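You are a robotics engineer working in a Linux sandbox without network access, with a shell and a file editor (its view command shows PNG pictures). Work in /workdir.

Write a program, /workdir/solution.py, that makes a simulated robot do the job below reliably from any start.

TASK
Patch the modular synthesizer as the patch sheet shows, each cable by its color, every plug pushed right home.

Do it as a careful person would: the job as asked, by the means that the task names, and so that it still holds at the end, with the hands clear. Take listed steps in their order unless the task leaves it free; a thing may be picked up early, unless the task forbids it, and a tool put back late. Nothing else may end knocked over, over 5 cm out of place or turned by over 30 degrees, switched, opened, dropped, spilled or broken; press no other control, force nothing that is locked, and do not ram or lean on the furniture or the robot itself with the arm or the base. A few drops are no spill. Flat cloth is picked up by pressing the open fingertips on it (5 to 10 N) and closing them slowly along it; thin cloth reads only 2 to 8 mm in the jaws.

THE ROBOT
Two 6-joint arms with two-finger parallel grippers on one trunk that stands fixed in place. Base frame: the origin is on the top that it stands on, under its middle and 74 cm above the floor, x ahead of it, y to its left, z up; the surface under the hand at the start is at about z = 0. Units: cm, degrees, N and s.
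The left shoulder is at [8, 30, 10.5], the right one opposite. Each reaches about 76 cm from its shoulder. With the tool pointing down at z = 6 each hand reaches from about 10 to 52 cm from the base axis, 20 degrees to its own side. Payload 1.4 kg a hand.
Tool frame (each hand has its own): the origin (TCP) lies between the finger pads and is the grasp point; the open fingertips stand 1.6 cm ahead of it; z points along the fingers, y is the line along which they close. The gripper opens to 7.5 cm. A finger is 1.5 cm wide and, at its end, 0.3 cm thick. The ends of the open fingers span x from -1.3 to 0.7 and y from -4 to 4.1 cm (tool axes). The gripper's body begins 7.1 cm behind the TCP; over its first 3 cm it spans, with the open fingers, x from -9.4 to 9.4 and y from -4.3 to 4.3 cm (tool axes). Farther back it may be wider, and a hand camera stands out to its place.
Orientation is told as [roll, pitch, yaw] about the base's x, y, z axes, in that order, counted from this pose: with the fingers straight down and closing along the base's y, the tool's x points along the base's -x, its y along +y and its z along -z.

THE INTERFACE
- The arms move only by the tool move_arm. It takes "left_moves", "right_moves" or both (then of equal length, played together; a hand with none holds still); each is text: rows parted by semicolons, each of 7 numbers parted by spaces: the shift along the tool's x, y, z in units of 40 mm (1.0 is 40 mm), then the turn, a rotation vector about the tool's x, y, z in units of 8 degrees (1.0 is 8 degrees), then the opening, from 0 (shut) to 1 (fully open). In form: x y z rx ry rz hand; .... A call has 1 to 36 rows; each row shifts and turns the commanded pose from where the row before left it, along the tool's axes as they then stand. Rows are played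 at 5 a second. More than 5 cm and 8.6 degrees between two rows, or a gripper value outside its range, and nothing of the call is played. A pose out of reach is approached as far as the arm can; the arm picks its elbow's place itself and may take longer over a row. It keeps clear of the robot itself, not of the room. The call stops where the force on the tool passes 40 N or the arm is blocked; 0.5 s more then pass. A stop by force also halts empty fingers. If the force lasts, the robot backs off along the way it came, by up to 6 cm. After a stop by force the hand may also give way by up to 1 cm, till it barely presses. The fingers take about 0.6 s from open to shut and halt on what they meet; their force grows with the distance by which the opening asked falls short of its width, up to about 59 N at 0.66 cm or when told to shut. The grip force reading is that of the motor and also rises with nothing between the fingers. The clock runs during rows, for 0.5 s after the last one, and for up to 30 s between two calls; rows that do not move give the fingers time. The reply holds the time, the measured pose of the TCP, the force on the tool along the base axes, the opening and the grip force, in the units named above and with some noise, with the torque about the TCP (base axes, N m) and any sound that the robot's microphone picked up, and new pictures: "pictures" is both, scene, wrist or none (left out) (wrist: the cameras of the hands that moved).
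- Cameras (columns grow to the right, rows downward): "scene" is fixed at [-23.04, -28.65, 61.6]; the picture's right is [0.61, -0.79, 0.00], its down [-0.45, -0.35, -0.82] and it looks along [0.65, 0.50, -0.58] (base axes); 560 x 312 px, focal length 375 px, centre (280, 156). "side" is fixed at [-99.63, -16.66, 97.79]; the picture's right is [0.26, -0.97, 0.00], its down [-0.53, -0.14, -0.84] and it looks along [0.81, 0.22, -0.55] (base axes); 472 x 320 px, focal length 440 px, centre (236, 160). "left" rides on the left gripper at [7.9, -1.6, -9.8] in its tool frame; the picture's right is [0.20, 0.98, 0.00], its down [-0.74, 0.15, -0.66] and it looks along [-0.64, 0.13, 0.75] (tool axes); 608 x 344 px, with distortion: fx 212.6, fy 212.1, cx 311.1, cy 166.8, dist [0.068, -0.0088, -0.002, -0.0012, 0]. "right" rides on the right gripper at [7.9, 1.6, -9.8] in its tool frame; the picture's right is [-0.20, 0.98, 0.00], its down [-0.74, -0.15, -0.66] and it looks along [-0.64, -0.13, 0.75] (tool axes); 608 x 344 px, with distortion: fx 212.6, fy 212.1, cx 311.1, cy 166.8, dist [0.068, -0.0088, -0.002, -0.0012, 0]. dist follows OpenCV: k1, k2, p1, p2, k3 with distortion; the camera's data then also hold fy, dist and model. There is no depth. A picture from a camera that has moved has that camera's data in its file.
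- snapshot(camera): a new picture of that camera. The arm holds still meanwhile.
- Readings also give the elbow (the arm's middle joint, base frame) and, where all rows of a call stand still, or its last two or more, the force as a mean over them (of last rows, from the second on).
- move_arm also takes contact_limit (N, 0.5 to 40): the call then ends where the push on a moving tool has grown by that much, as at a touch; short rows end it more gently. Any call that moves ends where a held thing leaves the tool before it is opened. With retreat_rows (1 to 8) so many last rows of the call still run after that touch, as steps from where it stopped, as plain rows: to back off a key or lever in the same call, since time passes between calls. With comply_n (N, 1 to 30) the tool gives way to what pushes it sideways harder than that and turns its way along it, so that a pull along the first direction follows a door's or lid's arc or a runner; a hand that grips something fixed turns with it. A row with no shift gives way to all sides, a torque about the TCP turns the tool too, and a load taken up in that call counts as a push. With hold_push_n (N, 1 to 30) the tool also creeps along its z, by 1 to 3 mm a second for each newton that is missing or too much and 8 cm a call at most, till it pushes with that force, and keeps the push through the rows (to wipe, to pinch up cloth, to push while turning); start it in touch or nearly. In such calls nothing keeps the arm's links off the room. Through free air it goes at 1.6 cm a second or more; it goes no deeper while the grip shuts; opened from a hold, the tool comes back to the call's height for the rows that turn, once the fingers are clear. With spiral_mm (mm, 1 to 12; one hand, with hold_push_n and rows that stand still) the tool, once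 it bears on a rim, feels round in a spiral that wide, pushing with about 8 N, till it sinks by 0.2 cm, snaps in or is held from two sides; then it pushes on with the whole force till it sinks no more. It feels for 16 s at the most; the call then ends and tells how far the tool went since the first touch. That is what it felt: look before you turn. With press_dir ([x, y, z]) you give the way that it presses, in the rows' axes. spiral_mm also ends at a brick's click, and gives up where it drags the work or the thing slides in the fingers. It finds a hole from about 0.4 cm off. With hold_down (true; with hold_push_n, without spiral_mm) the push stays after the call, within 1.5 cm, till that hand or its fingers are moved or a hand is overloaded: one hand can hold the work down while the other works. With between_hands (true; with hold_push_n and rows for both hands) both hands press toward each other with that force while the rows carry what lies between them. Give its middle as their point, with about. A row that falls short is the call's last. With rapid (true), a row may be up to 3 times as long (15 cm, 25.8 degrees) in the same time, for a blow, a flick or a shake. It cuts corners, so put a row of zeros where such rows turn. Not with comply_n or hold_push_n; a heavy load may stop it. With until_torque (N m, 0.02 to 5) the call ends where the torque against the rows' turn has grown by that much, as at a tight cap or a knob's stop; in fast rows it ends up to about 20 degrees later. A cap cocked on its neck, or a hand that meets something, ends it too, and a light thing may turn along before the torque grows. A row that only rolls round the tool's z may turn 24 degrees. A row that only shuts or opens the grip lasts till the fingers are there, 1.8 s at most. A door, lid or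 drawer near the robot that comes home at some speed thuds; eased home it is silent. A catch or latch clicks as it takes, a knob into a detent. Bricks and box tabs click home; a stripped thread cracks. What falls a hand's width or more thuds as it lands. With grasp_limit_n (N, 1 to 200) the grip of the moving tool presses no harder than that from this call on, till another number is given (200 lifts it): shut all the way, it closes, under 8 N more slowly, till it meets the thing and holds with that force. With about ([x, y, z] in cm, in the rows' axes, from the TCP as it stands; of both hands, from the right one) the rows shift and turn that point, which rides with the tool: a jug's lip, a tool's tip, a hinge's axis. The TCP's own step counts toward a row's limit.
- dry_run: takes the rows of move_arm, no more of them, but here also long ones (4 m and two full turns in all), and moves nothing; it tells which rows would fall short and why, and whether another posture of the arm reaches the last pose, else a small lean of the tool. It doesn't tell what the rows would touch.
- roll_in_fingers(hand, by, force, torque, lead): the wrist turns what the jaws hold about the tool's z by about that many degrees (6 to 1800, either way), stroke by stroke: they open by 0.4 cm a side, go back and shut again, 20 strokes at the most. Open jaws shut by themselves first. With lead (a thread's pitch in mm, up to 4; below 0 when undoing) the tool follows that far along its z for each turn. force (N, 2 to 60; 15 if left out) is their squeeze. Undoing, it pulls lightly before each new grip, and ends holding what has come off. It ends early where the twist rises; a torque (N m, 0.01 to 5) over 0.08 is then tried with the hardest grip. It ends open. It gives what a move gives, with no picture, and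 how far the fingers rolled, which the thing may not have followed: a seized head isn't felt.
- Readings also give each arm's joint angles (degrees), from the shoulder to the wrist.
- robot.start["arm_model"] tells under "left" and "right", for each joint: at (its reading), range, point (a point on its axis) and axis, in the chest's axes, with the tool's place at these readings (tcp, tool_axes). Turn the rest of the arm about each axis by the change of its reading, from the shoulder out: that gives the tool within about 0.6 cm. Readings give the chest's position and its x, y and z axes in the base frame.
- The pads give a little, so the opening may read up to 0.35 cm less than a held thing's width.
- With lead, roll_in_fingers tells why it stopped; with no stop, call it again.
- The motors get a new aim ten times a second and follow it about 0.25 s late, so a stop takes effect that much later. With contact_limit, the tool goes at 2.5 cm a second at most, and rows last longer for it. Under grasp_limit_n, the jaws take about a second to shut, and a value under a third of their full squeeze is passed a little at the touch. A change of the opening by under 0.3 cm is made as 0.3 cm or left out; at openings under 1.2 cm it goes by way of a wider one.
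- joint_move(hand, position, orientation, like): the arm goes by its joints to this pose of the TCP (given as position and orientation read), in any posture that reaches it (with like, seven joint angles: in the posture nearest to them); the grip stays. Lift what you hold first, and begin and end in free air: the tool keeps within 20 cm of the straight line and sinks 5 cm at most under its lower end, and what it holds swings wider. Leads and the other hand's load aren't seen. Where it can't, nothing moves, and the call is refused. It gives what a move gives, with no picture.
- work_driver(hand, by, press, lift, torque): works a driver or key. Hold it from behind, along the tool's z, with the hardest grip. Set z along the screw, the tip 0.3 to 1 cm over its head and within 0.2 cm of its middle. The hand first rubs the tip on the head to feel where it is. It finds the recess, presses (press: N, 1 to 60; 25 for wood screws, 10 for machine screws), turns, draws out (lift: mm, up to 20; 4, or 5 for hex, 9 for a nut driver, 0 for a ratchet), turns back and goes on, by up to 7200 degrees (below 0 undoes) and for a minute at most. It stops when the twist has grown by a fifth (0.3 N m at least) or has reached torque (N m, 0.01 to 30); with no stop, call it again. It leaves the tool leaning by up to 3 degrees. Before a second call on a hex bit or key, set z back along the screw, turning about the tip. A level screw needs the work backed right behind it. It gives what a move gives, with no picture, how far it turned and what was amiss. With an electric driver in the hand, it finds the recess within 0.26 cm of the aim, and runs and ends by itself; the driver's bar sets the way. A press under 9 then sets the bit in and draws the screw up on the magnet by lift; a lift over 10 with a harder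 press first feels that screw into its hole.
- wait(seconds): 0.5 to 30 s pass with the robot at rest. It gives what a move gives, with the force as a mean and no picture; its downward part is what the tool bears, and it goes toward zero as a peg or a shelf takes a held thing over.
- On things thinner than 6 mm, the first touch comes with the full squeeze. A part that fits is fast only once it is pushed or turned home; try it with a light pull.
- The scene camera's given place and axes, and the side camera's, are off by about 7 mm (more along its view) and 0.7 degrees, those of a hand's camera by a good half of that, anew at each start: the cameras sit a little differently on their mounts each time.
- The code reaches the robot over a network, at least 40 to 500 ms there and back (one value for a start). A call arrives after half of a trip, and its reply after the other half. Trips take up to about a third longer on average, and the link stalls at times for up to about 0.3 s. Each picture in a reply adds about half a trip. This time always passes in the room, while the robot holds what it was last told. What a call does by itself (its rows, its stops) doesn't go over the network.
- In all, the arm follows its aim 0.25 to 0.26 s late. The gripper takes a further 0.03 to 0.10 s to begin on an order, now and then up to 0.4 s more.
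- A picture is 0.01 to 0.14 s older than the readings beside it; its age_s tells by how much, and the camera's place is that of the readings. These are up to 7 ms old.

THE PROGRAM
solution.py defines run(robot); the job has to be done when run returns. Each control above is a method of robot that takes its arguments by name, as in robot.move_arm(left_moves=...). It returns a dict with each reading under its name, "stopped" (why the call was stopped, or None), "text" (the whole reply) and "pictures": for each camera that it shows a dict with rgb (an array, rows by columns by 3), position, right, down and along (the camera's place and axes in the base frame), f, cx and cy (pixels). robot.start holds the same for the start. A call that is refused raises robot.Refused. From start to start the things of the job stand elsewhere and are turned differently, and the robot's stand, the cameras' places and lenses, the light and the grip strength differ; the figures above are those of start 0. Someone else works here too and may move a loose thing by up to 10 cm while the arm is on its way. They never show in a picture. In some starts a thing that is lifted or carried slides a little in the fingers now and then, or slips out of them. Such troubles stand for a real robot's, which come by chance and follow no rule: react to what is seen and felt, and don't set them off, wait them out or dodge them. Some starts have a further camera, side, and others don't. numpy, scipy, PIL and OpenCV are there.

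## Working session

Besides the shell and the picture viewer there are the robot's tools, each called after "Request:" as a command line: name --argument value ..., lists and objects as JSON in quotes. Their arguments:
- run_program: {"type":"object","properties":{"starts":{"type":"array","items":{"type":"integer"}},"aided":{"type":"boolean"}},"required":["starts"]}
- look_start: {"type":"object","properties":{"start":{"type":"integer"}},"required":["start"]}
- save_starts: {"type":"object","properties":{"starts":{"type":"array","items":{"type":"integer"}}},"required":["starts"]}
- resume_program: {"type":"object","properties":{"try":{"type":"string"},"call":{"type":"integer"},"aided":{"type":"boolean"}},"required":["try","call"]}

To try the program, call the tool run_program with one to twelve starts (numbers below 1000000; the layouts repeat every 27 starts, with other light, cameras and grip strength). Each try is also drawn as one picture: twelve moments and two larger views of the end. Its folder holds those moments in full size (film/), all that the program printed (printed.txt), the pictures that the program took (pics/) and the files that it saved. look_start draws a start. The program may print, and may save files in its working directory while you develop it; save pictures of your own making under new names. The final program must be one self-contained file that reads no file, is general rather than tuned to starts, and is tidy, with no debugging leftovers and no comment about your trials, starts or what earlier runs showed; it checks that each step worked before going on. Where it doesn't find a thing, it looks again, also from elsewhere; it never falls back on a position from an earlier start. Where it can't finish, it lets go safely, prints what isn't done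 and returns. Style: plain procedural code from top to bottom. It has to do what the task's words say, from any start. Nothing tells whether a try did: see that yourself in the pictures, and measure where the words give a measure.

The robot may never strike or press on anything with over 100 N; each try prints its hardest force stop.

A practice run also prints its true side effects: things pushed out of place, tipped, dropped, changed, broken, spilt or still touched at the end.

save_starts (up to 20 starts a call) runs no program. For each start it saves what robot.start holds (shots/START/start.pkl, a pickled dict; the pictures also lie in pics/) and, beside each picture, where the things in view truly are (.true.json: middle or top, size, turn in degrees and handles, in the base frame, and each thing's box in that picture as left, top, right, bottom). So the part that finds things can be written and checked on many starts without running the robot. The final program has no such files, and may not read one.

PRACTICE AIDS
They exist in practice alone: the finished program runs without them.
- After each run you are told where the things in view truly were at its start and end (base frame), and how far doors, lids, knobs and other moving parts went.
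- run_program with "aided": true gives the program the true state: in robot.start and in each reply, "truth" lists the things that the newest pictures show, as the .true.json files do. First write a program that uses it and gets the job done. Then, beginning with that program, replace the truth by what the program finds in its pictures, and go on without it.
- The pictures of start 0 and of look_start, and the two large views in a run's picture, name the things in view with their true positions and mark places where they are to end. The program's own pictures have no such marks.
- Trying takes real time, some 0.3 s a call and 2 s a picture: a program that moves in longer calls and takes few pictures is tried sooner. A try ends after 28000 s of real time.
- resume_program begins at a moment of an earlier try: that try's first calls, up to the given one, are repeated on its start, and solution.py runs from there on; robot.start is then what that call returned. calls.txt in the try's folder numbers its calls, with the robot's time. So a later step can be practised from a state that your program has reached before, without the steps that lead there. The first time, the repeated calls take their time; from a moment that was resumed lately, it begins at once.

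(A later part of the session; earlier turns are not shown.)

```bash
cd /workdir && cat src/i_plug.py src/j_plan.py
```

```text
# ---------------------------------------------------------------- seeing plugs
# A plug is six numbers: the middle of its body, and the direction in which its pin points.

TIP = 2.75  # from the body's middle to the pin's tip
PIN = 1.4
PLUG_RADIUS = 0.6
HUES = {"red": 4, "yellow": 43, "green": 128, "blue": 218}
COLOURS = (*HUES, "white")
# Half of a plug's outline: along its axis, across, ahead on an end's ellipse; the normal across and ahead; a weight.
HALF_OUTLINE = np.float32([(s, 0.6, 0, 1, 0, 1) for s in np.linspace(-1.15, 1.15, 6)]
                          + [(1.35, 0.42, 0.43, 0, 1, 1.2), (1.35, 0.29, 0.52, 0, 1, 1.2), (-1.35, 0.52, -0.3, 0, -1, 0.6),
                             (-1.7, 0.35, 0, 1, 0, 0.8), (-2.0, 0.3, 0, 1, 0, 0.8), (-2.3, 0.25, 0, 1, 0, 0.7),
                             (-2.9, 0.18, 0, 1, 0, 0.5), (-3.3, 0.18, 0, 1, 0, 0.3)]
                          + [(s, 0.175, 0, 1, 0, 0.4) for s in (1.7, 2.0, 2.3)])
OUTLINE = np.vstack([HALF_OUTLINE, HALF_OUTLINE * np.float32([1, -1, 1, -1, 1, 1])])
ON_PIN = OUTLINE[:, 0] > 1.5


def table_points(view, pixels, height):
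    sight = rays(view, pixels)
    return view["p"] + sight * ((view["p"][2] - height) / np.maximum(-sight[..., 2:], 0.02))


def balanced(view):
    """The picture with the colour cast taken out, by the grey of the table."""
    if "balanced" not in view:
        rows, columns = np.mgrid[4:view["grey"].shape[0]:8, 4:view["grey"].shape[1]:8]
        spots = table_points(view, np.stack([columns, rows], -1), 0)
        table = (length(spots - [30, 0, 0]) < 50) & (spots[..., 0] > 0) & (in_axes(world.room, spots)[..., 1] < 5)
        table &= (view["free"][rows, columns] > 0) & (view["grey"][rows, columns] > 25) & (synth_distance(spots) > 4)
        if table.sum() > 150:
            colours = view["rgb"][rows, columns][table] + 1.0
            world.balance[view["name"]] = np.median(colours / colours.mean(1, keepdims=True), 0)
        view["balanced"] = view["rgb"] / np.float32(world.balance.get(view["name"], 1))
    return view["balanced"]


def tint(view, colour):
    """How much each pixel looks like plastic of a colour, from 0 to 1."""
    if colour not in view:
        hue, saturation, value = cv2.split(cv2.cvtColor(blur(balanced(view), 0.6), cv2.COLOR_RGB2HSV))
        if colour == "white":
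            light = value * (1 - saturation)
            size = int(np.clip(2.6 * view["lens"][0] / max(view["p"][2] - 5, 10), 9, 55))
            around = cv2.morphologyEx(blur(value, 1.5), cv2.MORPH_OPEN, np.ones((size, size), np.uint8))
            view[colour] = np.clip(np.log((light + 15) / (around + 15)) / 0.5 - 0.2, 0, 1) * np.clip(2.2 - 5 * saturation, 0, 1)
        else:
            off = np.abs((hue - HUES[colour] + 180) % 360 - 180) / (1.8 if colour in ("green", "blue") else 1)
            view[colour] = np.clip((saturation * value / (value + 12) - 0.2) / 0.25, 0, 1) * np.clip((24 - off) / 10, 0, 1)
    return view[colour]


def behind_synth(eye, points):
    """Whether the synthesizer's case hides points from an eye."""
    start, way = in_axes(world.panel, eye), (points - eye) @ world.panel[1] + 1e-9
    low, high = (np.array([-20.3, -6.8, -9]) - start) / way, (np.array([20.3, 6.8, -0.1]) - start) / way
    return np.maximum(np.minimum(low, high).max(-1), 0) < np.minimum(np.maximum(low, high).min(-1), 1)


def outline_pixels(view, plugs, reach):
    """For each plug, the pixels that lie by reach (cm) inside and outside the points of its outline."""
    middles, ways = np.float32(plugs[:, :3]), np.float32(plugs[:, 3:])
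    sight = unit(middles - view["p"])
    across = unit(np.cross(ways, sight))
    ahead = np.cross(sight, across)
    frames = np.stack([ways, across, ahead * np.abs((ways * sight).sum(-1, keepdims=True))], 1)
    points = middles[:, None] + OUTLINE[:, :3] @ frames
    normals = OUTLINE[:, 3:5] @ np.stack([across, ahead], 1)
    inward = np.where(OUTLINE[:, 4] == 0, np.minimum(reach, np.abs(OUTLINE[:, 1])), reach)
    return project(view, points - normals * inward[:, None]), project(view, points + normals * reach)


def likeness(view, colour, plugs, sharp=False):
    """How well each plug fits the view, up to about 1: by areas of colour, or by sharp edges."""
    pixel = float(length(plugs[:, :3].mean(0) - view["p"])) / view["lens"][0]
    inside, outside = outline_pixels(view, plugs, 0.9 * pixel if sharp else max(0.2, pixel))
    seen = sample(view["free"], inside) * sample(view["free"], outside)
    own = sample(tint(view, colour), inside)
    if sharp:
        step = length(sample(balanced(view), inside) - sample(balanced(view), outside))
        evidence = 2 * step / (step + 50) * np.where(ON_PIN, 0.8, 0.3 + 0.7 * own)
    else:
        evidence = (1.3 * own - 0.3 - sample(tint(view, colour), outside)) * ~ON_PIN
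        opposite = np.roll(np.where(seen, evidence, 1), len(HALF_OUTLINE), 1)
        evidence = 0.4 * evidence + 0.6 * np.minimum(evidence, opposite)
    return (seen * evidence) @ OUTLINE[:, 5] / OUTLINE[~ON_PIN, 5].sum() * ~behind_synth(view["p"], plugs[:, :3])


def implausibility(plugs):
    """A penalty for plugs that reach into the table or the synthesizer, and small ones for those that don't rest on them."""
    ends = plugs[:, None, :3] + plugs[:, None, 3:] * np.array([TIP, 1.35, -1.35])[:, None]
    sunk = np.maximum([0, 0.45, 0.45] - np.minimum(ends[..., 2], synth_distance(ends)), 0).max(1)
    heights = ends[..., 2] - floor_under(ends) - PLUG_RADIUS
    return 0.3 * sunk + 0.04 * np.tanh(np.abs(heights[:, 1:]).sum(1) / 0.8) + 0.08 * np.tanh(np.maximum(heights[:, 0], 0) / 0.8)


def lies_flat(plug):
    return plug[2] - floor_under(plug[:3]) < PLUG_RADIUS + 0.7 and abs(plug[5]) < 0.25


def settled(plug):
    """A plug that lies nearly flat, with its middle at the height that this implies."""
    if not lies_flat(plug):
        return plug
    rise = plug[5] if abs(plug[5]) > 0.05 else 0
    return normal_plugs(np.r_[plug[:2], floor_under(plug[:3]) + PLUG_RADIUS + 1.35 * abs(rise), plug[3:5], rise])


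def climb(score, start, spread, rounds=7, count=120):
    """Seeks the best of some numbers near a start by drawing ever closer around the best so far."""
    best, top, covariance = start, -np.inf, np.diag(np.square(spread))
    for _ in range(rounds):
        trials = np.vstack([best, world.dice.multivariate_normal(best, covariance, count, method="cholesky")])
        scores = score(trials)
        elite = trials[np.argsort(-scores)[:count // 8]]
        covariance = 0.25 * covariance + 0.75 * (elite - best).T @ (elite - best) / len(elite)
        best, top = elite[0], scores.max()
    return best, top


def normal_plugs(numbers):
    return np.concatenate([numbers[..., :3], unit(numbers[..., 3:])], -1)


def fit_plug(views, colour, plug):
    """The plug near a given one that fits the views best, and how well."""
    def score(trials):
        plugs = normal_plugs(trials)
        return np.mean([likeness(view, colour, plugs) for view in views], 0) - implausibility(plugs)

    best, top = climb(score, plug, np.repeat((0.3, 0.15), 3))
    return normal_plugs(best), top


def refit_plug(view, colour, plug, normal):
    """The plug, shifted and turned in a plane until it fits a view best, and how well that is."""
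    across = unit(np.cross(normal, plug[3:]))
    changes = np.array([[*(0.5 * across), 0, 0, 0], [*(0.5 * np.cross(normal, across)), 0, 0, 0], [0, 0, 0, *(0.1 * across)]])

    def score(shares):
        plugs = normal_plugs(plug + shares @ changes)
        return (likeness(view, colour, plugs) + likeness(view, colour, plugs, True)) / 2 - 0.005 * (shares ** 2).sum(-1)

    best, top = climb(score, np.zeros(3), np.ones(3))
    return normal_plugs(plug + best @ changes), top


def sharpened(views, colour, plug):
    """The plug with the direction that its edges show in the views."""
    fits = [refit_plug(view, colour, plug, unit(plug[:3] - view["p"]))[0] for view in views]
    normals = np.array([np.cross(unit(fit[:3] - view["p"]), fit[3:]) for fit, view in zip(fits, views)])
    return settled(np.r_[plug[:3], unit(np.linalg.solve(normals.T @ normals + 0.03 * np.eye(3), plug[3:]))])


def blob_pixels(view, colour):
    """The middles of patches of a colour that are about as thick as a plug."""
    thickness = cv2.distanceTransform(np.uint8(tint(view, colour) > 0.45) * view["free"], cv2.DIST_L2, 5)
    smooth = blur(thickness, 2.5)
    pixels = np.argwhere((smooth >= cv2.dilate(smooth, np.ones((7, 7), np.uint8))) & (thickness > 1.3))[:, ::-1]
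    if not len(pixels):
        return pixels
    spots = table_points(view, pixels, PLUG_RADIUS)
    radii = thickness[pixels[:, 1], pixels[:, 0]] * length(spots - view["p"]) / view["lens"][0]
    likely = (radii > 0.3) & (radii < 2.2) & (length(spots - [25, 0, 0]) < 85)
    return pixels[likely]


def sphere_directions(count):
    heights = np.linspace(-1, 1, count + 2)[1:-1]
    return heading(137.5 * np.arange(count)) * np.sqrt(1 - heights ** 2)[:, None] + UP * heights[:, None]


def find_plugs(views, colour, near=None, reach=99, flat=False):
    """The loose plugs of a colour that the last view shows, fitted to all views: (plug, likeness), the best first."""
    view, trials = views[-1], []
    level = heading(np.arange(0, 360, 15))
    for pixel in blob_pixels(view, colour):
        spot = table_points(view, pixel, PLUG_RADIUS)
        plugs = [np.hstack([spot + level * along, level]) for along in (-0.4, 0.4)]
        if not flat:
            ways = sphere_directions(70)
            spots = spot - unit(spot - view["p"]) * np.arange(0.5, length(spot - view["p"]) - 9, 0.7)[:, None]
            spots = spots[(spots[:, 2] < 13) & (synth_distance(spots) > 0.3) & (synth_distance(spots) < 12)]
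            plugs += [np.hstack([np.tile(place, (len(ways), 1)), ways]) for place in spots]
        plugs = np.vstack(plugs)
        plugs = plugs[(room_distance(plugs[:, :3], 21) > 0.2) & (length(plugs[:, :3] - (spot if near is None else near)) < reach)]
        if len(plugs):
            scores = np.mean([likeness(v, colour, plugs) for v in views], 0) - implausibility(plugs)
            best = np.argmax(scores)
            turned = np.argmax(scores - 9 * (plugs[:, 3:] @ plugs[best, 3:] > 0.3))
            trials += [(plugs[i], scores[i]) for i in (best, turned) if scores[i] > 0.05]
    trials.sort(key=lambda trial: -trial[1])
    fits = sorted((fit_plug(views, colour, plug) for plug, _ in trials[:8]), key=lambda fit: -fit[1])
    found = []
    for plug, score in fits:
        seated = any(rod_distance(plug[:3], *rod[:2]) < 1.1 for rod in standing_rods())
        if score > 0.35 and not seated and all(rod_distance(plug[:3], p[:3] - 2 * p[3:], p[:3] + 2 * p[3:]) > 1 for p, _ in found):
            found.append((plug, score))
    return found


# ---------------------------------------------------------------- choosing grasps and insertions
# A grasp's slant is the angle between fingers and plug. The tool leans by as much when the plug stands in a jack.

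PINCH = np.array([-0.35, 0, 0.6])  # where the plug's axis passes between the pads, in tool axes
LEAD = 0.8  # from there on to the middle of the plug's body
USEFUL_SLANTS = (12, 20, 28, 36, 44, 50, 56, 61)
ANY_SLANTS = tuple(s for s in range(-140, 141, 10) if s)
LAG_LIMIT = np.array([8.8, 8.6, 8.8, 11.8, 11.8, 11.8])  # degrees; a joint that trails more counts as blocked
FIRM = 30.0  # N


def held_at(slant):
    way = about_axis(1, slant)[..., 2]
    return np.concatenate([PINCH + LEAD * way, way], -1)


def grasp_axes(plug, slant, spin):
    way = plug[3:]
    level = unit(np.cross(UP, way) + 1e-6)
    return np.column_stack([np.cross(level, way), level, way]) @ about_axis(2, spin) @ about_axis(1, -np.asarray(slant))


def lowest_finger(p, R, gap, part=slice(None)):
    fingers = hand_balls(1, gap)[0][part]
    return (p[..., 2:] + R[..., 2, :] @ fingers[:, :3].T - fingers[:, 3]).min(-1)


def grasp_place(plug, R, gap):
    """Where the tool has a plug between its pads, and how far the floor makes it stay short of that."""
    p = plug[:3] - plug[3:] * LEAD - R @ PINCH
    short = np.maximum(floor_under(plug[:3]) - lowest_finger(p, R, gap), 0)
    return p + UP * short[..., None], short


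def plug_rod(plug):
    return plug[:3] + plug[3:] * 1.2, plug[:3] - plug[3:] * 1.6, PLUG_RADIUS


def gap_for(plug):
    return 3.0 if lies_flat(plug) else 3.8


def grasps(arm, plug, slants, rods, skew=0):
    """The ways in which an arm can take a plug, each with its cost; with a skew, the fingers turn it as they close."""
    slant, spin = grid(slants, np.arange(0, 360, 7.5))
    gap, R = gap_for(plug) + abs(skew) / 30, about_axis(2, skew) @ grasp_axes(plug, slant, spin)
    p, short = grasp_place(plug, R, gap)
    q, gate = joints_of(arm, p, R), joints_of(arm, p + 5 * way_out(R), R)
    room = np.minimum(joint_room(q), joint_room(gate) + 2)
    fit = np.flatnonzero((room > 2.5) & (short < 0.8) & (R[:, 2, 2] < -0.3))
    clear = np.minimum(clearance(arm, q[fit], gap, rods, floor_under(plug[:3])), clearance(arm, gate[fit], gap, rods) - 0.5)
    cost = (4 * np.maximum(1 - clear, 0) + 0.2 * np.maximum(10 - room[fit], 0) + 5 * short[fit] + 0.01 * np.abs(q[fit, 4])
            + 0.05 * abs(skew))
    return [SimpleNamespace(arm=arm, plug=plug, slant=slant[i], R=R[i], gap=gap, cost=c)
            for i, c in zip(fit[clear > 0.1], cost[clear > 0.1])]


def upright_pose(held, tip, azimuth):
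    """Tool poses that stand the held plug upright with its tip at a place."""
    way = held[3:]
    side = unit([0, 1, 0] - way * way[1])
    R = pointing(azimuth, 0) @ np.array([np.cross(side, way), side, way])
    return tip - R @ (held[:3] + TIP * way), R


def strength(arm, q, point):
    """With how many newtons the arm can push down at a point."""
    return (LAG_LIMIT * STIFFNESS / (np.abs(joint_torques(arm, q, point, -UP)) + 1e-6)).min(-1)


def pushing_slant(arm, jack, azimuths):
    """For each azimuth, the slant at which a plug is best pushed home, and the force that is to be had there."""
    slants, rods, forces = np.array([14, 19, 24, 29, 34, 40]), standing_rods(jack), []
    for slant in slants:
        place = jack_place(jack)
        deep, high = (joints_of(arm, *upright_pose(held_at(slant), place - UP * depth, azimuths)) for depth in (PIN, -2))
        fit = (joint_room(deep) > 5) & (joint_room(high) > 2) & (clearance(arm, deep, 2.6, rods) > 0.2)
        forces.append(np.minimum(strength(arm, deep, place), FIRM + 0.01 * slant) * fit)
    return slants[np.argmax(forces, 0)], np.max(forces, 0)


def insertions(arm, held, jack):
    """The azimuths from which an arm can put the held plug into a jack, and their costs, the best first."""
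    place, rods = jack_place(jack), standing_rods(jack)
    facing = azimuth_of(world.panel[1][:, 1])
    azimuth = facing + np.arange(-80, 81, 8)
    p, R = upright_pose(held, place - UP * PIN / 2, azimuth)
    q, gate = joints_of(arm, p, R), joints_of(arm, p + UP * 5, R)
    room = np.minimum(joint_room(q), joint_room(gate) + 2)
    clear = np.minimum(clearance(arm, q, 2.6, rods), clearance(arm, gate, 1.2, rods) - 0.5)
    force = pushing_slant(arm, jack, azimuth)[1]
    sight = place + (p + UP + R @ arm.mount[0] - place)[:, None] * np.linspace(0.1, 0.9, 17)[:, None]
    hidden = sum(rod_distance(sight, a, b + UP * 2).min(1) < 1.1 for a, b, _ in rods)
    cost = (4 * np.maximum(1 - clear, 0) + 0.2 * np.maximum(10 - room, 0) + 0.5 * np.maximum(FIRM - force, 0) + 1.5 * hidden
            + 0.025 * np.abs(q[:, 4]) + 0.02 * np.abs(azimuth - facing))
    order = [i for i in np.argsort(cost) if room[i] > 3 and clear[i] > 0.2 and force[i] > 17]
    return azimuth[order], cost[order]


def insertion_costs(arm, jack):
    """What it costs an arm to insert a plug that it holds at each useful slant."""
    costs = {slant: insertions(arm, held_at(slant), jack)[1] for slant in USEFUL_SLANTS}
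    return {slant: cost[0] + 0.05 * abs(slant - 24) + 0.3 * max(slant - 56, 0) for slant, cost in costs.items() if len(cost)}
```

```bash
cd /workdir && cat src/k_take.py src/l_insert.py
```

```text
# ---------------------------------------------------------------- finding and taking plugs

SURE = 0.6  # the likeness from which on a thing counts as a plug


def looker(spot):
    """The arm at work, unless the other is much nearer to a spot."""
    return min(ARMS, key=lambda arm: length(spot - arm.base) + 12 * arm.parked)


def likely_spots(colour):
    """Places to look at for a loose plug of a colour, the likeliest first."""
    if colour in world.last_seen:
        yield world.last_seen[colour]
    for name in world.fixed_cameras:
        for plug, _ in find_plugs([snapshot(name)], colour, flat=True)[:1]:
            yield plug[:3]
    for uv in ((0, -20), (-30, -15), (30, -15), (0, -2), (0, -38)):
        yield on_plane(world.panel, uv) * [1, 1, 0]


def locate(colour):
    """The loose plugs of a colour, seen from two sides, and these two views."""
    for spot in likely_spots(colour):
        views = [look_at(looker(spot), spot, (24, 30, 38), (50, 70, 88))]
        for _ in range(3):
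            found = find_plugs(views[-2:], colour)
            if len(views) > 1 and found and found[0][1] > SURE:
                world.last_seen[colour] = found[0][0][:3]
                return [sharpened(views[-2:], colour, plug) for plug, score in found if score > SURE], views[-2:]
            found = found or find_plugs(views[-1:], colour)
            if not found:
                break
            spot, way = found[0][0][:3], azimuth_of(found[0][0][3:])
            views.append(look_at(looker(spot), spot, (18, 23, 29), (30, 42, 55), views[-2:], (way - 90, way + 90)))
    return [], []


def obstacles(plug, plugs):
    return standing_rods() + [plug_rod(neighbour) for neighbour in plugs if neighbour is not plug]


def useful_grasp(plugs, costs):
    """The best grasp on one of the plugs, of those that an arm can go on to insert at a known cost, or None."""
    options = [grasp for arm in ARMS for plug in plugs for grasp in grasps(arm, plug, list(costs[arm.name]), obstacles(plug, plugs))]
    return min(options, key=lambda grasp: grasp.cost + costs[grasp.arm.name][grasp.slant], default=None)


def swing(a, b):
    """The least rotation that takes one direction to another."""
    return turn(unit(np.cross(a, b)) * angle_between(a, b))


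def in_world(arm, held):
    p, R = true_pose(arm)
    return np.concatenate([p + held[..., :3] @ R.T, held[..., 3:] @ R.T], -1)


def fit_held(arm, view, colour):
    """The plug in the tool's axes, corrected by a view as far as that can tell, and how well it fits."""
    sight = unit((arm.held[:3] - arm.mount[0]) * [1, 0, 1])
    changes = np.array([[*(0.5 * np.cross(sight, [0, 1, 0])), 0, 0, 0], [0, 0.08, 0, 0, 0, 0], [0, 0, 0, 0, 0.04, 0]])

    def score(shares):
        plugs = in_world(arm, normal_plugs(arm.held + shares @ changes))
        return (likeness(view, colour, plugs) + likeness(view, colour, plugs, True)) / 2 - 0.005 * (shares ** 2).sum(-1)

    best, top = climb(score, np.zeros(3), np.ones(3))
    return normal_plugs(arm.held + best @ changes), top


def take(grasp, colour):
    """Closes the fingers on a plug, looking at it anew on the way, and lifts it."""
    arm, plug, R, gap = grasp.arm, grasp.plug, grasp.R, grasp.gap
    take_turn(arm)
    arm.gap = gap
    travel(arm, [joints_of(arm, grasp_place(plug, R, gap)[0] + 5 * way_out(R), R)], picture=True)
    for off in (2.2, 0):
        view = see(arm)
        refit, score = refit_plug(view, colour, plug, UP if lies_flat(plug) else unit(plug[:3] - view["p"]))
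        if score < 0.3:
            raise RuntimeError("the plug is not where it was")
        plug, R = refit, swing(plug[3:], refit[3:]) @ R
        place, short = grasp_place(plug, R, gap)
        if off or short:
            follow(arm, line_to(arm, place + off * way_out(R), R), speed=0.3, picture=off > 0)
        else:
            reach(arm, place, R)
    grounded = lies_flat(plug) and short > 0
    if grounded:
        press(arm, true_pose(arm)[0], [(0.3, 0, 0.7, 0), (0.6, 0, 0.7, 0), (0.6, 0, 0.7, 0)])
    p, R = true_pose(arm)
    grip(arm, 0, picture=True)
    if not 0.85 < arm.width < 1.35:
        raise RuntimeError("the fingers did not close on the plug's body")
    lifted = grounded * (lowest_finger(p, R, 1.1, slice(4)) - floor_under(plug[:3]))
    arm.held = normal_plugs(np.r_[(plug[:3] + lifted * UP - p) @ R, plug[3:] @ R] * [1, 0, 1, 1, 0, 1])
    held, score = fit_held(arm, see(arm), colour)
    arm.held, arm.colour, arm.taken_as = held if score > 0.25 else arm.held, colour, R
    if grasp.slant in USEFUL_SLANTS and not -0.2 < (arm.held[:3] - PINCH) @ arm.held[3:] < LEAD + 0.65:
        arm.held = None
        raise RuntimeError("the grip is too near an end of the plug")
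    withdraw(arm, 4)


def clutter(views, colour, points):
    """How much of other cables the views show around points on the table, from 0 to 1."""
    shown = [np.max([tint(view, c) for c in COLOURS if c != colour], 0) * view["free"] for view in views]
    ring = np.vstack([heading(np.arange(0, 360, 15)) * radius for radius in (1, 2, 3, 4)])
    return np.max([sample(image, project(view, points[:, None] + ring)).mean(1) for view, image in zip(views, shown)], 0) ** 0.5


def flat_grasp_costs(plugs, costs):
    """Roughly, what it would cost to take and insert each of many plugs that lie on the table."""
    slant, best = 56, np.full(len(plugs), 30.0)
    for arm in ARMS:
        azimuth = np.degrees(np.arctan2(plugs[:, 4], plugs[:, 3]))
        R = pointing(azimuth[:, None] + [-20, 0, 20], 90 - slant, 180)
        q = joints_of(arm, plugs[:, None, :3] + UP, R)
        cramped = np.maximum(12 - joint_room(q).min(1), 0) + 4 * np.maximum(2.5 - clearance(arm, q[:, 1], 3.0, [], 0), 0)
        best = np.minimum(best, costs[arm.name].get(slant, 30) + 0.5 * cramped)
    return best


def lay_down(arm, costs, views=()):
    """Draws the held plug to a place on the table where it can be taken for its jack, and lets it go."""
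    plug, R, colour = in_world(arm, arm.held), arm.taken_as, arm.colour
    way = unit(R @ arm.held[3:] * [1, 1, 0])
    spots = np.column_stack(grid(np.arange(4, 56, 2.5), np.arange(-62, 63, 2.5), [PLUG_RADIUS]))
    drags = (spots - plug[:3]) * [1, 1, 0]
    swerve = np.degrees(np.arctan2(np.cross(way, drags)[:, 2], drags @ way))
    turns = about_axis(2, swerve * (1 - np.exp(-length(drags) / 12)))
    R = turns @ R
    p = spots - R @ arm.held[:3]
    p[:, 2] -= np.minimum(lowest_finger(p, R, 1.2), (p + R @ (arm.held[:3] + TIP * arm.held[3:]))[:, 2]) - 0.5
    cost = flat_grasp_costs(np.hstack([spots, turns @ way]), costs) + 0.06 * length(drags) + 0.015 * np.abs(swerve)
    cost += np.maximum(8 - length(drags), 0) + world.dice.uniform(0, 0.7, len(spots))
    for jack in (jack for jack, owner in world.filled.items() if owner == colour):
        cost += 2 * np.maximum(length(spots - jack_place(jack)) - 22, 0)
    if views:
        cost += 6 * clutter(views, colour, spots)
    ahead = p + UP * 3 - unit(drags) * np.minimum(length(drags) / 2, 8)[:, None]
    q, before = joints_of(arm, p, R), joints_of(arm, ahead, R)
    fit = np.flatnonzero((np.minimum(joint_room(q), joint_room(before)) > 5) & (synth_distance(spots) > 5))
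    fit = fit[np.minimum(*(clearance(arm, x[fit], 3.0, standing_rods(), 0) for x in (q, before))) > 1]
    fit = fit[np.argsort(cost[fit])[:12]]
    best = fit[travel(arm, before[fit])]
    follow(arm, line_to(arm, p[best], R[best]), speed=0.4)
    grip(arm, 3.0)
    arm.held, world.last_seen[colour] = None, spots[best]
    withdraw(arm, 5)


def any_grasp(plugs):
    """The best grasp on one of the plugs, whatever can be done with it."""
    for skews in ((0,), (-20, 20), (-40, 40), (-60, 60)):
        options = [grasp for arm, plug, skew in product(ARMS, plugs, skews)
                   for grasp in grasps(arm, plug, ANY_SLANTS, obstacles(plug, plugs), skew)]
        if options:
            return min(options, key=lambda grasp: grasp.cost + 0.03 * angle_between(grasp.R[:, 2], -UP) + world.dice.uniform(0, 0.5))
    raise RuntimeError("the plug is out of reach")


def fetch(colour, jack):
    """Gets a plug into a hand that can insert it, first moving it if it lies awkwardly.

    Returns that arm, or None if the plug seems to stand in the jack already.
    """
    costs = {arm.name: insertion_costs(arm, jack) for arm in ARMS}
    for _ in range(5):
        plugs, views = locate(colour)
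        if not plugs or any(rod_distance(plug[:3], jack_place(jack), jack_place(jack) + 3 * UP) < 0.8 and plug[5] < -0.8 for plug in plugs):
            world.filled[jack] = colour
            world.doubtful.add(jack)
            return None
        grasp = useful_grasp(plugs, costs)
        if grasp:
            take(grasp, colour)
            return grasp.arm
        grasp = any_grasp(plugs)
        take(grasp, colour)
        lay_down(grasp.arm, costs, views)
    raise RuntimeError("the plug will not lie within reach")
# ---------------------------------------------------------------- inserting plugs

HOVER = 0.8  # the tip's height over the panel from which it is set down
STROKES = (0.35, -0.55, 0.7, -0.85, 1.0, -1.1, 0.6)  # the joints' play and give take up about half a centimetre of each


def tip_of(arm):
    plug = in_world(arm, arm.held)
    return plug[:3] + TIP * plug[3:]


def carry(arm, jack):
    """Brings the held plug upright over a jack; returns the hand's azimuth."""
    azimuths = insertions(arm, arm.held, jack)[0]
    if len(azimuths) and arm.colour not in world.filled.values():
        # Coming low and from the front, it draws the cable's other plug onto the open table.
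        back, tilt = grid((20, 16), (50, 35, 20, 5))
        fronts = on_plane(world.panel, (JACK_UV[jack][0], 0)) - world.panel[1][:, 1] * back[:, None] + UP * 7
        q = joints_of(arm, fronts, pointing(azimuths[0], tilt))
        q = q[(joint_room(q) > 5) & (clearance(arm, q, arm.width, standing_rods()) > 2.5)]
        if len(q):
            travel(arm, q)
    return azimuths[travel(arm, joints_of(arm, *upright_pose(arm.held, jack_place(jack) + UP * 4.5, azimuths)), picture=True)]


def set_down(arm, target, azimuth, rub):
    """Sets the tip down on the panel and maybe rubs it sideways, so that it drops into a hole nearby; tells where it ends."""
    hover = HOVER if rub else 2 * HOVER
    follow(arm, line_to(arm, *upright_pose(arm.held, target + UP * hover, azimuth)), speed=0.3, picture=True)
    see(arm)
    for _ in range(3):
        tip = tip_of(arm)
        fall = joint_ways(arm, tip)[1]
        miss = target + fall * hover / fall[2] - tip
        if length(miss - fall * miss[2] / fall[2]) > (0.08 if rub else 0.4) or abs(miss[2]) > 0.4:
            nudge(arm, tip, miss)
    sink = tip_of(arm)[2] - target[2] + (0.35 if rub else 0.7)
    steps = [(sink * share, 0, 0.7, 0) for share in np.linspace(0.3, 1, 4 if rub else 7)] + [(sink, 0, 2.5 if rub else 1.5, 0)] * 2
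    if rub:
        steps += [(sink, stroke, 2.5, 0) for stroke in STROKES for _ in range(3)] + [(sink, 0, push, 0) for push in (2.5, 5, 6, 6, 6)]
    if not press(arm, tip_of(arm), steps) or arm.width < 0.85:
        raise RuntimeError("the plug has slipped")
    relax(arm, picture=True)
    see(arm)
    return tip_of(arm)


def insert(arm, jack):
    """Finds a jack with the tip of the held plug; returns the hand's azimuth."""
    azimuth, place = carry(arm, jack), jack_place(jack)
    see(arm)
    # Pictures tell least about where the tip is along the line of sight, so that is the way to search.
    # The height at which the tip seems to meet the bare panel tells where to begin.
    level = set_down(arm, place + heading(azimuth + 90), azimuth, rub=False)[2] - PANEL_HEIGHT
    sight = unit(tip_of(arm) - hand_camera(arm)["p"])
    offsets = np.arange(-1.2, 1.21, 0.04)
    seeming = 0.04 + offsets * sight[2] / length(sight[:2])
    chances = 1 / ((1 + (offsets / 0.5) ** 2) * (1 + ((seeming - level) / 0.25) ** 2)) ** 2
    for _ in range(9):
        best = offsets[np.argmax(blur(chances, 3))]
        miss = set_down(arm, place + (best - 0.1) * heading(azimuth) + level * UP, azimuth, rub=True) - place
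        if miss[2] < level - 0.2 and abs(miss @ heading(azimuth + 90)) < 0.3:
            world.filled[jack] = arm.colour
            return azimuth
        level = max(level, (level + miss[2]) / 2)
        if level > 1:
            break
        chances *= 1 - 0.85 * np.exp(-((offsets - best) / 0.2) ** 4)
    raise RuntimeError("the plug did not find the jack")


def push_in(arm, jack):
    """Pushes ever harder, as far as the arm can, until the plug snaps home, and lets it go; rocking frees it if it jams."""
    most = min(strength(arm, true_joints(arm), jack_place(jack)), FIRM)
    rounds = [(min(most, 11), 0), (most, 0)]
    if most > 17:
        rounds = [(11, 0), (0.6 * most, 4), (min(most, 24), 0), (most, 0), (0.6 * most, 5.5), (most, 0), (min(most + 6, 34), 0)]
    for push, rock in rounds:
        leans = rock * np.sin(np.radians(np.arange(0, -721, -36))) if rock else np.zeros(6)
        steps = [(0.1, 0.1 * (-1) ** (row // 2), push, lean) for row, lean in enumerate(leans)] + [(0.1, 0, push, 0)]
        if world.snapped or not press(arm, jack_place(jack), steps):
            break
    relax(arm)
    grip(arm, 2.6)
    arm.held = None


def pushing_pose(arm, jack, azimuth):
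    slant = pushing_slant(arm, jack, np.array([azimuth]))[0][0]
    return upright_pose(held_at(slant), jack_place(jack) - UP * 0.6, azimuth)


def reach_for_standing(jack):
    """Brings open fingers over the plug that stands in a jack; returns the arm and the hand's azimuth."""
    options = [(cost + world.dice.uniform(0, 1.5), arm.side, azimuth) for arm in ARMS for slant in (24, 36)
               for azimuth, cost in zip(*insertions(arm, held_at(slant), jack))]
    if not options:
        raise RuntimeError("the jack is out of reach")
    _, side, azimuth = min(options)
    arm = LEFT if side == LEFT.side else RIGHT
    take_turn(arm)
    arm.gap = 2.6
    p, R = pushing_pose(arm, jack, azimuth)
    travel(arm, [joints_of(arm, p + 5 * way_out(R), R)], picture=True)
    see(arm)
    return arm, azimuth


def regrip(arm, jack, azimuth):
    """Takes a plug that stands in its jack from more above, where the arm can push harder."""
    get_in_step(arm)
    follow(arm, line_to(arm, *pushing_pose(arm, jack, azimuth)), speed=0.4, picture=True)
    see(arm)
    reach(arm, *pushing_pose(arm, jack, azimuth))
    grip(arm, 0)
    if 0.85 < arm.width < 1.5:
        return
    if jack in world.doubtful:
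        world.last_seen[world.filled.pop(jack)] = jack_place(jack)
    world.doubtful ^= {jack}
    raise RuntimeError("the fingers found no plug in the jack")


def plug_in(colour, jack):
    """Puts a plug of a colour into a jack, unless one stands there, and pushes it until it snaps home."""
    world.snapped = False
    arm = None if jack in world.filled else fetch(colour, jack)
    if arm:
        azimuth = insert(arm, jack)
        push_in(arm, jack)
    else:
        arm, azimuth = reach_for_standing(jack)
    if not world.snapped:
        regrip(arm, jack, azimuth)
        push_in(arm, jack)
    world.last_seen[colour] = on_plane(world.panel, (JACK_UV[jack][0], -15)) * [1, 1, 0]
    withdraw(arm, 5)
    if not world.snapped:
        raise RuntimeError("the plug did not snap home")


def back_off(jack):
    """After a mishap: the hand at work lays down what it holds and rises."""
    for arm in (arm for arm in ARMS if not arm.parked):
        if arm.held is not None and arm.width > 0.5 and jack not in world.filled:
            withdraw(arm, 4)
            lay_down(arm, {arm.name: insertion_costs(arm, jack) for arm in ARMS})
            continue
        if arm.held is not None:
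            world.last_seen[arm.colour], arm.held = true_pose(arm)[0] * [1, 1, 0], None
        get_in_step(arm)
        relax(arm)
        grip(arm, max(arm.gap, 2.6))
        if among_cords(arm, true_joints(arm)) > 0:
            withdraw(arm, 5)


def connect(colour, jack):
    """Tries several times to get a plug home in a jack; tells whether it did."""
    for _ in range(6):
        try:
            plug_in(colour, jack)
            return True
        except RuntimeError:
            if world.snapped:
                return True
        with suppress(RuntimeError):
            back_off(jack)
    return False
```

```bash
cd /workdir && cat src/m_sheet.py src/x_start.py src/z_run.py dev/hooks.py dev/wrap.py dev/build.py dev/n.sh dev/ed.py dev/lib.py
```

```text
# ---------------------------------------------------------------- the patch sheet
# The sheet leans behind the synthesizer. It shows the panel with a dot on each jack in use, and a list of the cables below.

LIST_UV = np.array([(-17.0, -8.5 - 1.6 * line) for line in range(5)])


def sheet_plane(back, yaw):
    axes = world.room[1] @ about_axis(2, yaw) @ about_axis(0, 60)
    return on_plane(world.room, (0, back)) - UP * PANEL_HEIGHT + axes[:, 1] * 21.2, axes


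def coloured_spots(view, plane, spots):
    """For each colour, which of some spots of the sheet has it; None unless that is clear."""
    def colours(uv):
        return sample(np.float32(view["rgb"]), project(view, on_plane(plane, uv)))

    paper = np.percentile(colours(np.column_stack(grid(np.arange(-14, 15), np.arange(-15, -8, 0.7)))), 80, axis=0)
    inks = colours(spots[:, None] + 0.2 * heading(np.arange(0, 360, 60))[:, :2]).mean(1) / paper
    hue, saturation, value = cv2.cvtColor(np.float32(inks)[None], cv2.COLOR_RGB2HSV)[0].T
    scores = {colour: saturation * np.minimum(3 * value, 1) * (1 - (((hue - own + 180) % 360 - 180) / 36) ** 2) for colour, own in HUES.items()}
    scores["white"] = 1.5 * (inks.min(1) - 0.55)
    best = {colour: int(np.argmax(score)) for colour, score in scores.items()}
    clear = all(np.sort(score)[-1] > 0.15 + max(np.sort(score)[-2], 0.05) for score in scores.values())
    return best if clear and len(set(best.values())) == len(COLOURS) else None


def patch_shown(view):
    """The cables' colours and their two jacks, in the order of the sheet's list, or None."""
    planes = [sheet_plane(back, yaw) for back in (6, 9, 12) for yaw in (-7, 0, 7)]
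    _, shift, plane = max(((*best_shift(view, plane, 10.0), plane) for plane in planes), key=lambda match: match[0])
    plane = on_plane(plane, shift), plane[1]
    view = register(view, plane, (6, 2))
    if view is None:
        return None
    rows = {row: coloured_spots(view, plane, np.array([JACK_UV[row, column] for column in range(10)])) for row in ROW_V}
    lines = coloured_spots(view, plane, LIST_UV)
    if not (lines and all(rows.values())):
        return None
    return [(colour, [(row, rows[row][colour]) for row in ROW_V]) for colour in sorted(lines, key=lines.get)]


def read_sheet():
    middle, views = on_plane(sheet_plane(10, 0), (0, -4)), []
    for arm in 3 * sorted(ARMS, key=lambda arm: length(middle - arm.base) + 12 * arm.parked):
        with suppress(RuntimeError):
            views.append(look_at(arm, middle, (32, 38), (10, 25, 40), views, facing=[azimuth_of(world.room[1][:, 1])]))
            for view in [views[-1], *map(snapshot, world.fixed_cameras if len(views) > 2 else ())]:
                patch = patch_shown(view)
                if patch:
                    return patch
    raise RuntimeError("the patch sheet could not be read")
# ---------------------------------------------------------------- the job

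def begin(robot):
    """Takes stock of the robot and finds the panel in the fixed cameras' pictures."""
    world.robot, world.dice = robot, np.random.default_rng(1)
    world.filled, world.doubtful, world.snapped, world.last_seen, world.balance = {}, set(), False, {}, {}
    world.fixed_cameras = [name for name in ("scene", "side") if name in robot.start["pictures"]]
    for index, arm in enumerate(ARMS):
        arm.drawn = SimpleNamespace(base=np.array([6, 30 * arm.side, 10.5]), axes=np.eye(3))
        arm.states = 3 + index * len(ARM_DOUBT) + np.arange(len(ARM_DOUBT))
        arm.q, arm.held, arm.parked, arm.in_step, arm.calibrated = None, None, False, True, False
        arm.lag, arm.way = np.array([-FRICTION, FRICTION]), np.zeros(6)
    take_reply(robot.start)
    for arm in ARMS:
        p, R = tool_pose(arm.drawn, arm.q)
        view = view_of(arm.name, robot.start["pictures"][arm.name])
        arm.drawn.mount = (view["p"] - p) @ R, R.T @ view["R"]
        arm.aim, arm.gap = arm.q, min(arm.width, FULL_GAP)
    fixed = [view_of(name, robot.start["pictures"][name]) for name in world.fixed_cameras]
    _, place = max((find_panel(view) for view in fixed), key=lambda match: match[0])
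    set_state(np.r_[place, ARM_GUESS, ARM_GUESS])
    world.doubt = np.diag(np.r_[3, 3, 2.5, ARM_DOUBT, ARM_DOUBT] ** 2)
    world.room = world.panel
    for arm in ARMS:
        centres, radii = robot_balls(arm, arm.q, FULL_GAP)
        arm.wall = max(21.0, float((in_axes(world.room, centres)[:, 1] + radii).max()))


def prepare():
    """Calibrates both arms against the panel and reads the sheet; returns the colour that belongs in each jack."""
    for arm in sorted(ARMS, key=lambda arm: -length(arm.base - world.panel[0])):
        calibrate(arm)
    pin_panel()
    return {jack: colour for colour, jacks in read_sheet() for jack in jacks}


def run(robot):
    begin(robot)
    try:
        wanted = prepare()
    except RuntimeError as trouble:
        print(f"Nothing is patched: {trouble}.")
        return
    undone = dict(wanted)
    for _ in range(2):
        undone = {jack: colour for jack, colour in undone.items() if not connect(colour, jack)}
    for arm in ARMS:
        if not arm.parked:
            with suppress(RuntimeError):
                park(arm)
    for (row, column), colour in undone.items():
        print(f"Not done: the {colour} plug in {row}put {column % 2 + 1} of the {MODULES[column // 2]}.")

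# ======== hooks
def _truth(colour):
    T=world.reply.get('truth') or []
    T=T.get('things',[]) if isinstance(T,dict) else T
    return [(t['centre'],t['yaw'],t.get('tilt')) for t in T if t['name']==colour+' plug']
def _short(x):
    if isinstance(x,SimpleNamespace) and hasattr(x,'slant'): return f'<{x.arm.name} s{x.slant:.0f} t{angle_between(x.R[:,2],-UP):.0f} c{x.cost:.1f} {x.plug}>'
    if isinstance(x,SimpleNamespace): return getattr(x,'name',None) or f'<{x.arm.name} {x.slant:.0f} c{x.cost:.1f} {x.plug}>'
    if isinstance(x,dict): return ('view'+('+' if 'marks' in x else '-')) if 'rgb' in x else 'dict'
    if isinstance(x,(list,tuple)): return '['+' '.join(_short(y) for y in x[:6])+']'
    if isinstance(x,(float,np.floating)): return f'{x:.2f}'
    if isinstance(x,np.ndarray) and x.size>12: return f'array{x.shape}'
    return str(x)
def _hook(name,extra=None):
    if name not in globals(): return
    f=globals()[name]
    def g(*a,**k):
        try: r=f(*a,**k)
        except RuntimeError as e: note(name,_short(a),'RAISED',e); raise
        note(name,_short(a),'->',_short(r),*(extra(r,*a,**k) if extra else ())); return r
    globals()[name]=g
def _sum(): return dict(state=world.state.copy(),filled=dict(world.filled))
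def _k_see(r,arm): keep('see',arm=arm.name,p=r['p'],R=r['R'],marks='marks' in r,held=arm.held,width=arm.width,pose=true_pose(arm),**_sum()); return ()
_see0=see
def see(arm):
    before=hand_camera(arm); r=_see0(arm); _k_see(r,arm)
    note('   see',arm.name,len(r['marks'][0]) if 'marks' in r else '-',r['p']-before['p'],f"{length(turn_of(r['R']@before['R'].T)):.2f}"); return r
for _n in ('calibrate','useful_grasp','find_plugs','insert','plug_in','connect','push_in','regrip','rake','read_sheet','seat_depth','back_off','park','refind_panel'): _hook(_n)
_hook('locate',lambda r,c,*k:(_truth(c),))
_hook('lay_down',lambda r,a,*k:(world.last_seen[a.colour],_truth(a.colour)))
_hook('take',lambda r,g,c:(g.arm.held,g.arm.width))
_hook('fit_held',lambda r,a,v,c,*k:(_truth(c),))
def _rel(a,t):
    d=unit(true_pose(a)[1][:,2]*[1,1,0]); j=min(JACK_UV,key=lambda j:length(jack_place(j)-t)); m=tip_of(a)-jack_place(j); return np.array([m@d,m@np.cross(UP,d),m[2]])
_hook('set_down',lambda r,a,t,*k,**kk:('rel',_rel(a,t),[x for x in _truth(a.colour) if length(np.array(x[0])-t)<7]))
_hook('carry',lambda r,a,*k:(_truth(a.colour),))
_hook('refit_plug')
_SNAPS={}
def _ncalls(): return sum(1 for e in _LOG if e[0]=='call')+_BASE[0]
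def _plain(x):
    if x is LEFT or x is RIGHT: return ('arm',x.name)
    if isinstance(x,(list,tuple)) and any(isinstance(y,dict) for y in x): return None
    return x if not isinstance(x,SimpleNamespace) else None
def _snapper(name):
    if name not in globals(): return
    f=globals()[name]
    def g(*a,**k):
        w={n:v for n,v in vars(world).items() if n not in('robot','reply')}
        _SNAPS.setdefault(_ncalls(),_pk.dumps((name,[_plain(x) for x in a],w,vars(LEFT),vars(RIGHT)))); note('>>',name,_short(a)); return f(*a,**k)
    globals()[name]=g
for _n in ('connect','plug_in','insert','inspect'): _snapper(_n)
_dump0=dump
def dump(): _dump0(); _pk.dump(_SNAPS,open('snaps.pkl','wb'))
def restore(robot,run_name,call):
    name,a,w,l,r=_pk.loads(_pk.load(open(f'/workdir/runs/{run_name}/snaps.pkl','rb'))[call])
    vars(world).update(w); vars(LEFT).update(l); vars(RIGHT).update(r); world.robot=robot; world.reply=dict(robot.start,pictures={}); _BASE[0]=call; note('RESUMED',call)
    if 'clock' in robot.start: take_reply(world.reply)
    else: take_reply(robot.wait(seconds=0.5))
    return [(LEFT if x[1]=='left' else RIGHT) if isinstance(x,tuple) and x[0]=='arm' else x for x in a]

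# ======== dev wrapper
import pickle as _pk, time as _tm, traceback as _tb, os as _os
np.set_printoptions(suppress=True, precision=2, linewidth=200)
_LOG = []
_OUT = [None]
_BASE = [0]
def note(*a):
    if _OUT[0] is None: _OUT[0] = open('notes.txt', 'w')
    print(f'[{sum(1 for e in _LOG if e[0] == "call")+_BASE[0]} t{world.reply.get("clock",0):.0f}]', *a, file=_OUT[0], flush=True)
def keep(tag, **k): _LOG.append(('keep', tag, k))
class _Proxy:
    def __init__(s, r): s.r = r; s.start = r.start; s.Refused = r.Refused; _LOG.append(('start', r.start))
    def __getattr__(s, n):
        def f(**k):
            try: r = getattr(s.r, n)(**k)
            except s.r.Refused as e:
                _LOG.append(('call', n, k, {'refused': str(e)})); note('REFUSED', n, e); raise
            c = dict(r); c['pictures'] = {a: {x: y for x, y in p.items() if x != 'rgb'} for a, p in r.get('pictures', {}).items()}
            if 'truth' in c: c['truth'] = [{x: t.get(x) for x in ('name', 'centre', 'yaw', 'tilt')} for t in c['truth'] if 'plug' in t['name'] or 'synth' in t['name']]
            c['text'] = c.get('text', '')[:0]
            _LOG.append(('call', n, k, c))
            if r.get('stopped') or 'out of reach' in r.get('text',''): note('STOP', r['stopped'], [l for l in r['text'].split('\n') if 'out of reach' in l])
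            if r.get('heard'): note('heard', r['heard'])
            return r
        return f
def dump(): _pk.dump(_LOG, open('log.pkl', 'wb'))
_run = run
def run(robot):
    t = _tm.process_time()
    try: _run(_Proxy(robot))
    except Exception:
        note(_tb.format_exc()); print('CRASH', _tb.format_exc()[-150:])
    dump(); print('cpu', round(_tm.process_time() - t), 'calls', sum(1 for e in _LOG if e[0] == 'call'))
import sys,glob
parts=[open(f).read() for f in sorted(glob.glob('/workdir/src/[a-y]_*.py'))]
main=sys.argv[1] if len(sys.argv)>1 else 'final'
if main=='final': txt=''.join(parts)+open('/workdir/src/z_run.py').read()
else: txt=''.join(parts)+open(main).read()+open('/workdir/dev/wrap.py').read()+''.join(open(f).read() for f in sys.argv[2:])
open('/workdir/solution.py','w').write(txt.rstrip()+'\n'); compile(txt,'s','exec'); print(len(txt.split('\n')),'lines')
#!/bin/bash
# usage: n.sh RUN [extra grep -v pattern]
grep -vE "   see|find_plugs|useful_grasp|park|calibrate|${2:-zzzz}" /workdir/runs/$1*/notes.txt | grep -E '^\[|Error' | sed -E 's/ +/ /g; s/\[ /[/g; s/ \]/]/g' | cut -c1-${3:-200}
def sub(p,a,b):
    p='/workdir/src/'+p; s=open(p).read(); assert s.count(a)==1,(p,a,s.count(a)); open(p,'w').write(s.replace(a,b))
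def cut(p,a,b,new):
    p='/workdir/src/'+p; s=open(p).read(); i=s.index(a); j=s.index(b,i) if b else len(s); open(p,'w').write(s[:i]+new+s[j:])
import glob,pickle,json,time,sys
import numpy as np
np.set_printoptions(suppress=True,linewidth=200,precision=2)
for f in sorted(glob.glob('/workdir/src/[a-y]_*.py')): exec(compile(open(f).read(),f,'exec'))
from sheet import montage
def load(s): return pickle.load(open(f'/workdir/shots/{s}/start.pkl','rb'))
def truth(s):
    T={}
    for f in glob.glob(f'/workdir/shots/{s}/pics/*true.json'):
        for t in json.load(open(f))['things']: T[t['name'],tuple(t['centre'])]=t
    return list(T.values())
def show(ims,cols=3,scale=1,labels=None): cv2.imwrite('/workdir/view/m.png',montage([i[...,::-1] if i.ndim==3 else np.dstack([i]*3) for i in ims],cols,scale,labels))
def runlog(d):
    """calls of a logged run, with pictures loaded lazily"""
    import os
    d=d if d.startswith('/') else glob.glob(f'/workdir/runs/{d}*')[0]
    L=pickle.load(open(d+'/log.pkl','rb')); files=sorted(f for f in glob.glob(d+'/pics/*.png') if not os.path.basename(f).startswith('000'))
    files.sort(key=lambda f:int(os.path.basename(f).split('_')[0])); k=0
    for e in L:
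        if e[0]=='call':
            for n,p in e[3].get('pictures',{}).items():
                assert files[k].endswith(n+'.png'),(files[k],n); p['file']=files[k]; k+=1
    return L
def withrgb(p): return p if 'rgb' in p else dict(p,rgb=cv2.imread(p['file'])[...,::-1])
def replay(name,upto=10**9):
    """runs the filter over a logged run; yields (call number, view, reply)"""
    L=runlog(name); begin(Fake(L[0][1])); n=0
    for e in L[1:]:
        if e[0]!='call': continue
        n+=1; r=e[3]
        if n>upto: return
        if 'clock' in r:
            before=[a.q for a in ARMS]; take_reply(dict(r,pictures={}))
            for a,b in zip(ARMS,before): a.way=np.clip(a.way+(a.q-b)/0.3,-1,1)
        for a in ARMS:
            if a.name in r.get('pictures',{}):
                world.reply['pictures']={a.name:withrgb(r['pictures'][a.name])}; yield n,a,r
exec(open('/workdir/dev/fake.py').read())
def draw_plug(im,view,plug,col=(255,0,255),k=1,off=(0,0)):
    a,_=outline_pixels(view,plug[None],0.)
    for p in np.vstack([a[0],project(view,(plug[:3]+TIP*plug[3:])[None])]): cv2.circle(im,tuple(np.round((p-off+.5)*k*8-4).astype(int).tolist()),8,col,-1,cv2.LINE_AA,3)
def crop_plug(view,plugs,half=45,k=3,gain=1):
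    c=np.clip(np.round(project(view,plugs[0][None,:3])[0]).astype(int),half,np.array(view['grey'].shape[::-1])-half)-half
    im=cv2.resize(np.uint8(255*(view['rgb'][c[1]:c[1]+2*half,c[0]:c[0]+2*half]/255.)**(1/gain)),None,fx=k,fy=k,interpolation=cv2.INTER_CUBIC)
    for p,col in zip(plugs,((255,0,255),(0,255,255),(0,255,0))): draw_plug(im,view,p,col,k,c)
    return im
def loadview(v,f):
    rgb=np.ascontiguousarray(cv2.imread(f)[...,::-1]); return dict(v,rgb=rgb,grey=rgb.astype(np.float32).mean(2))
```

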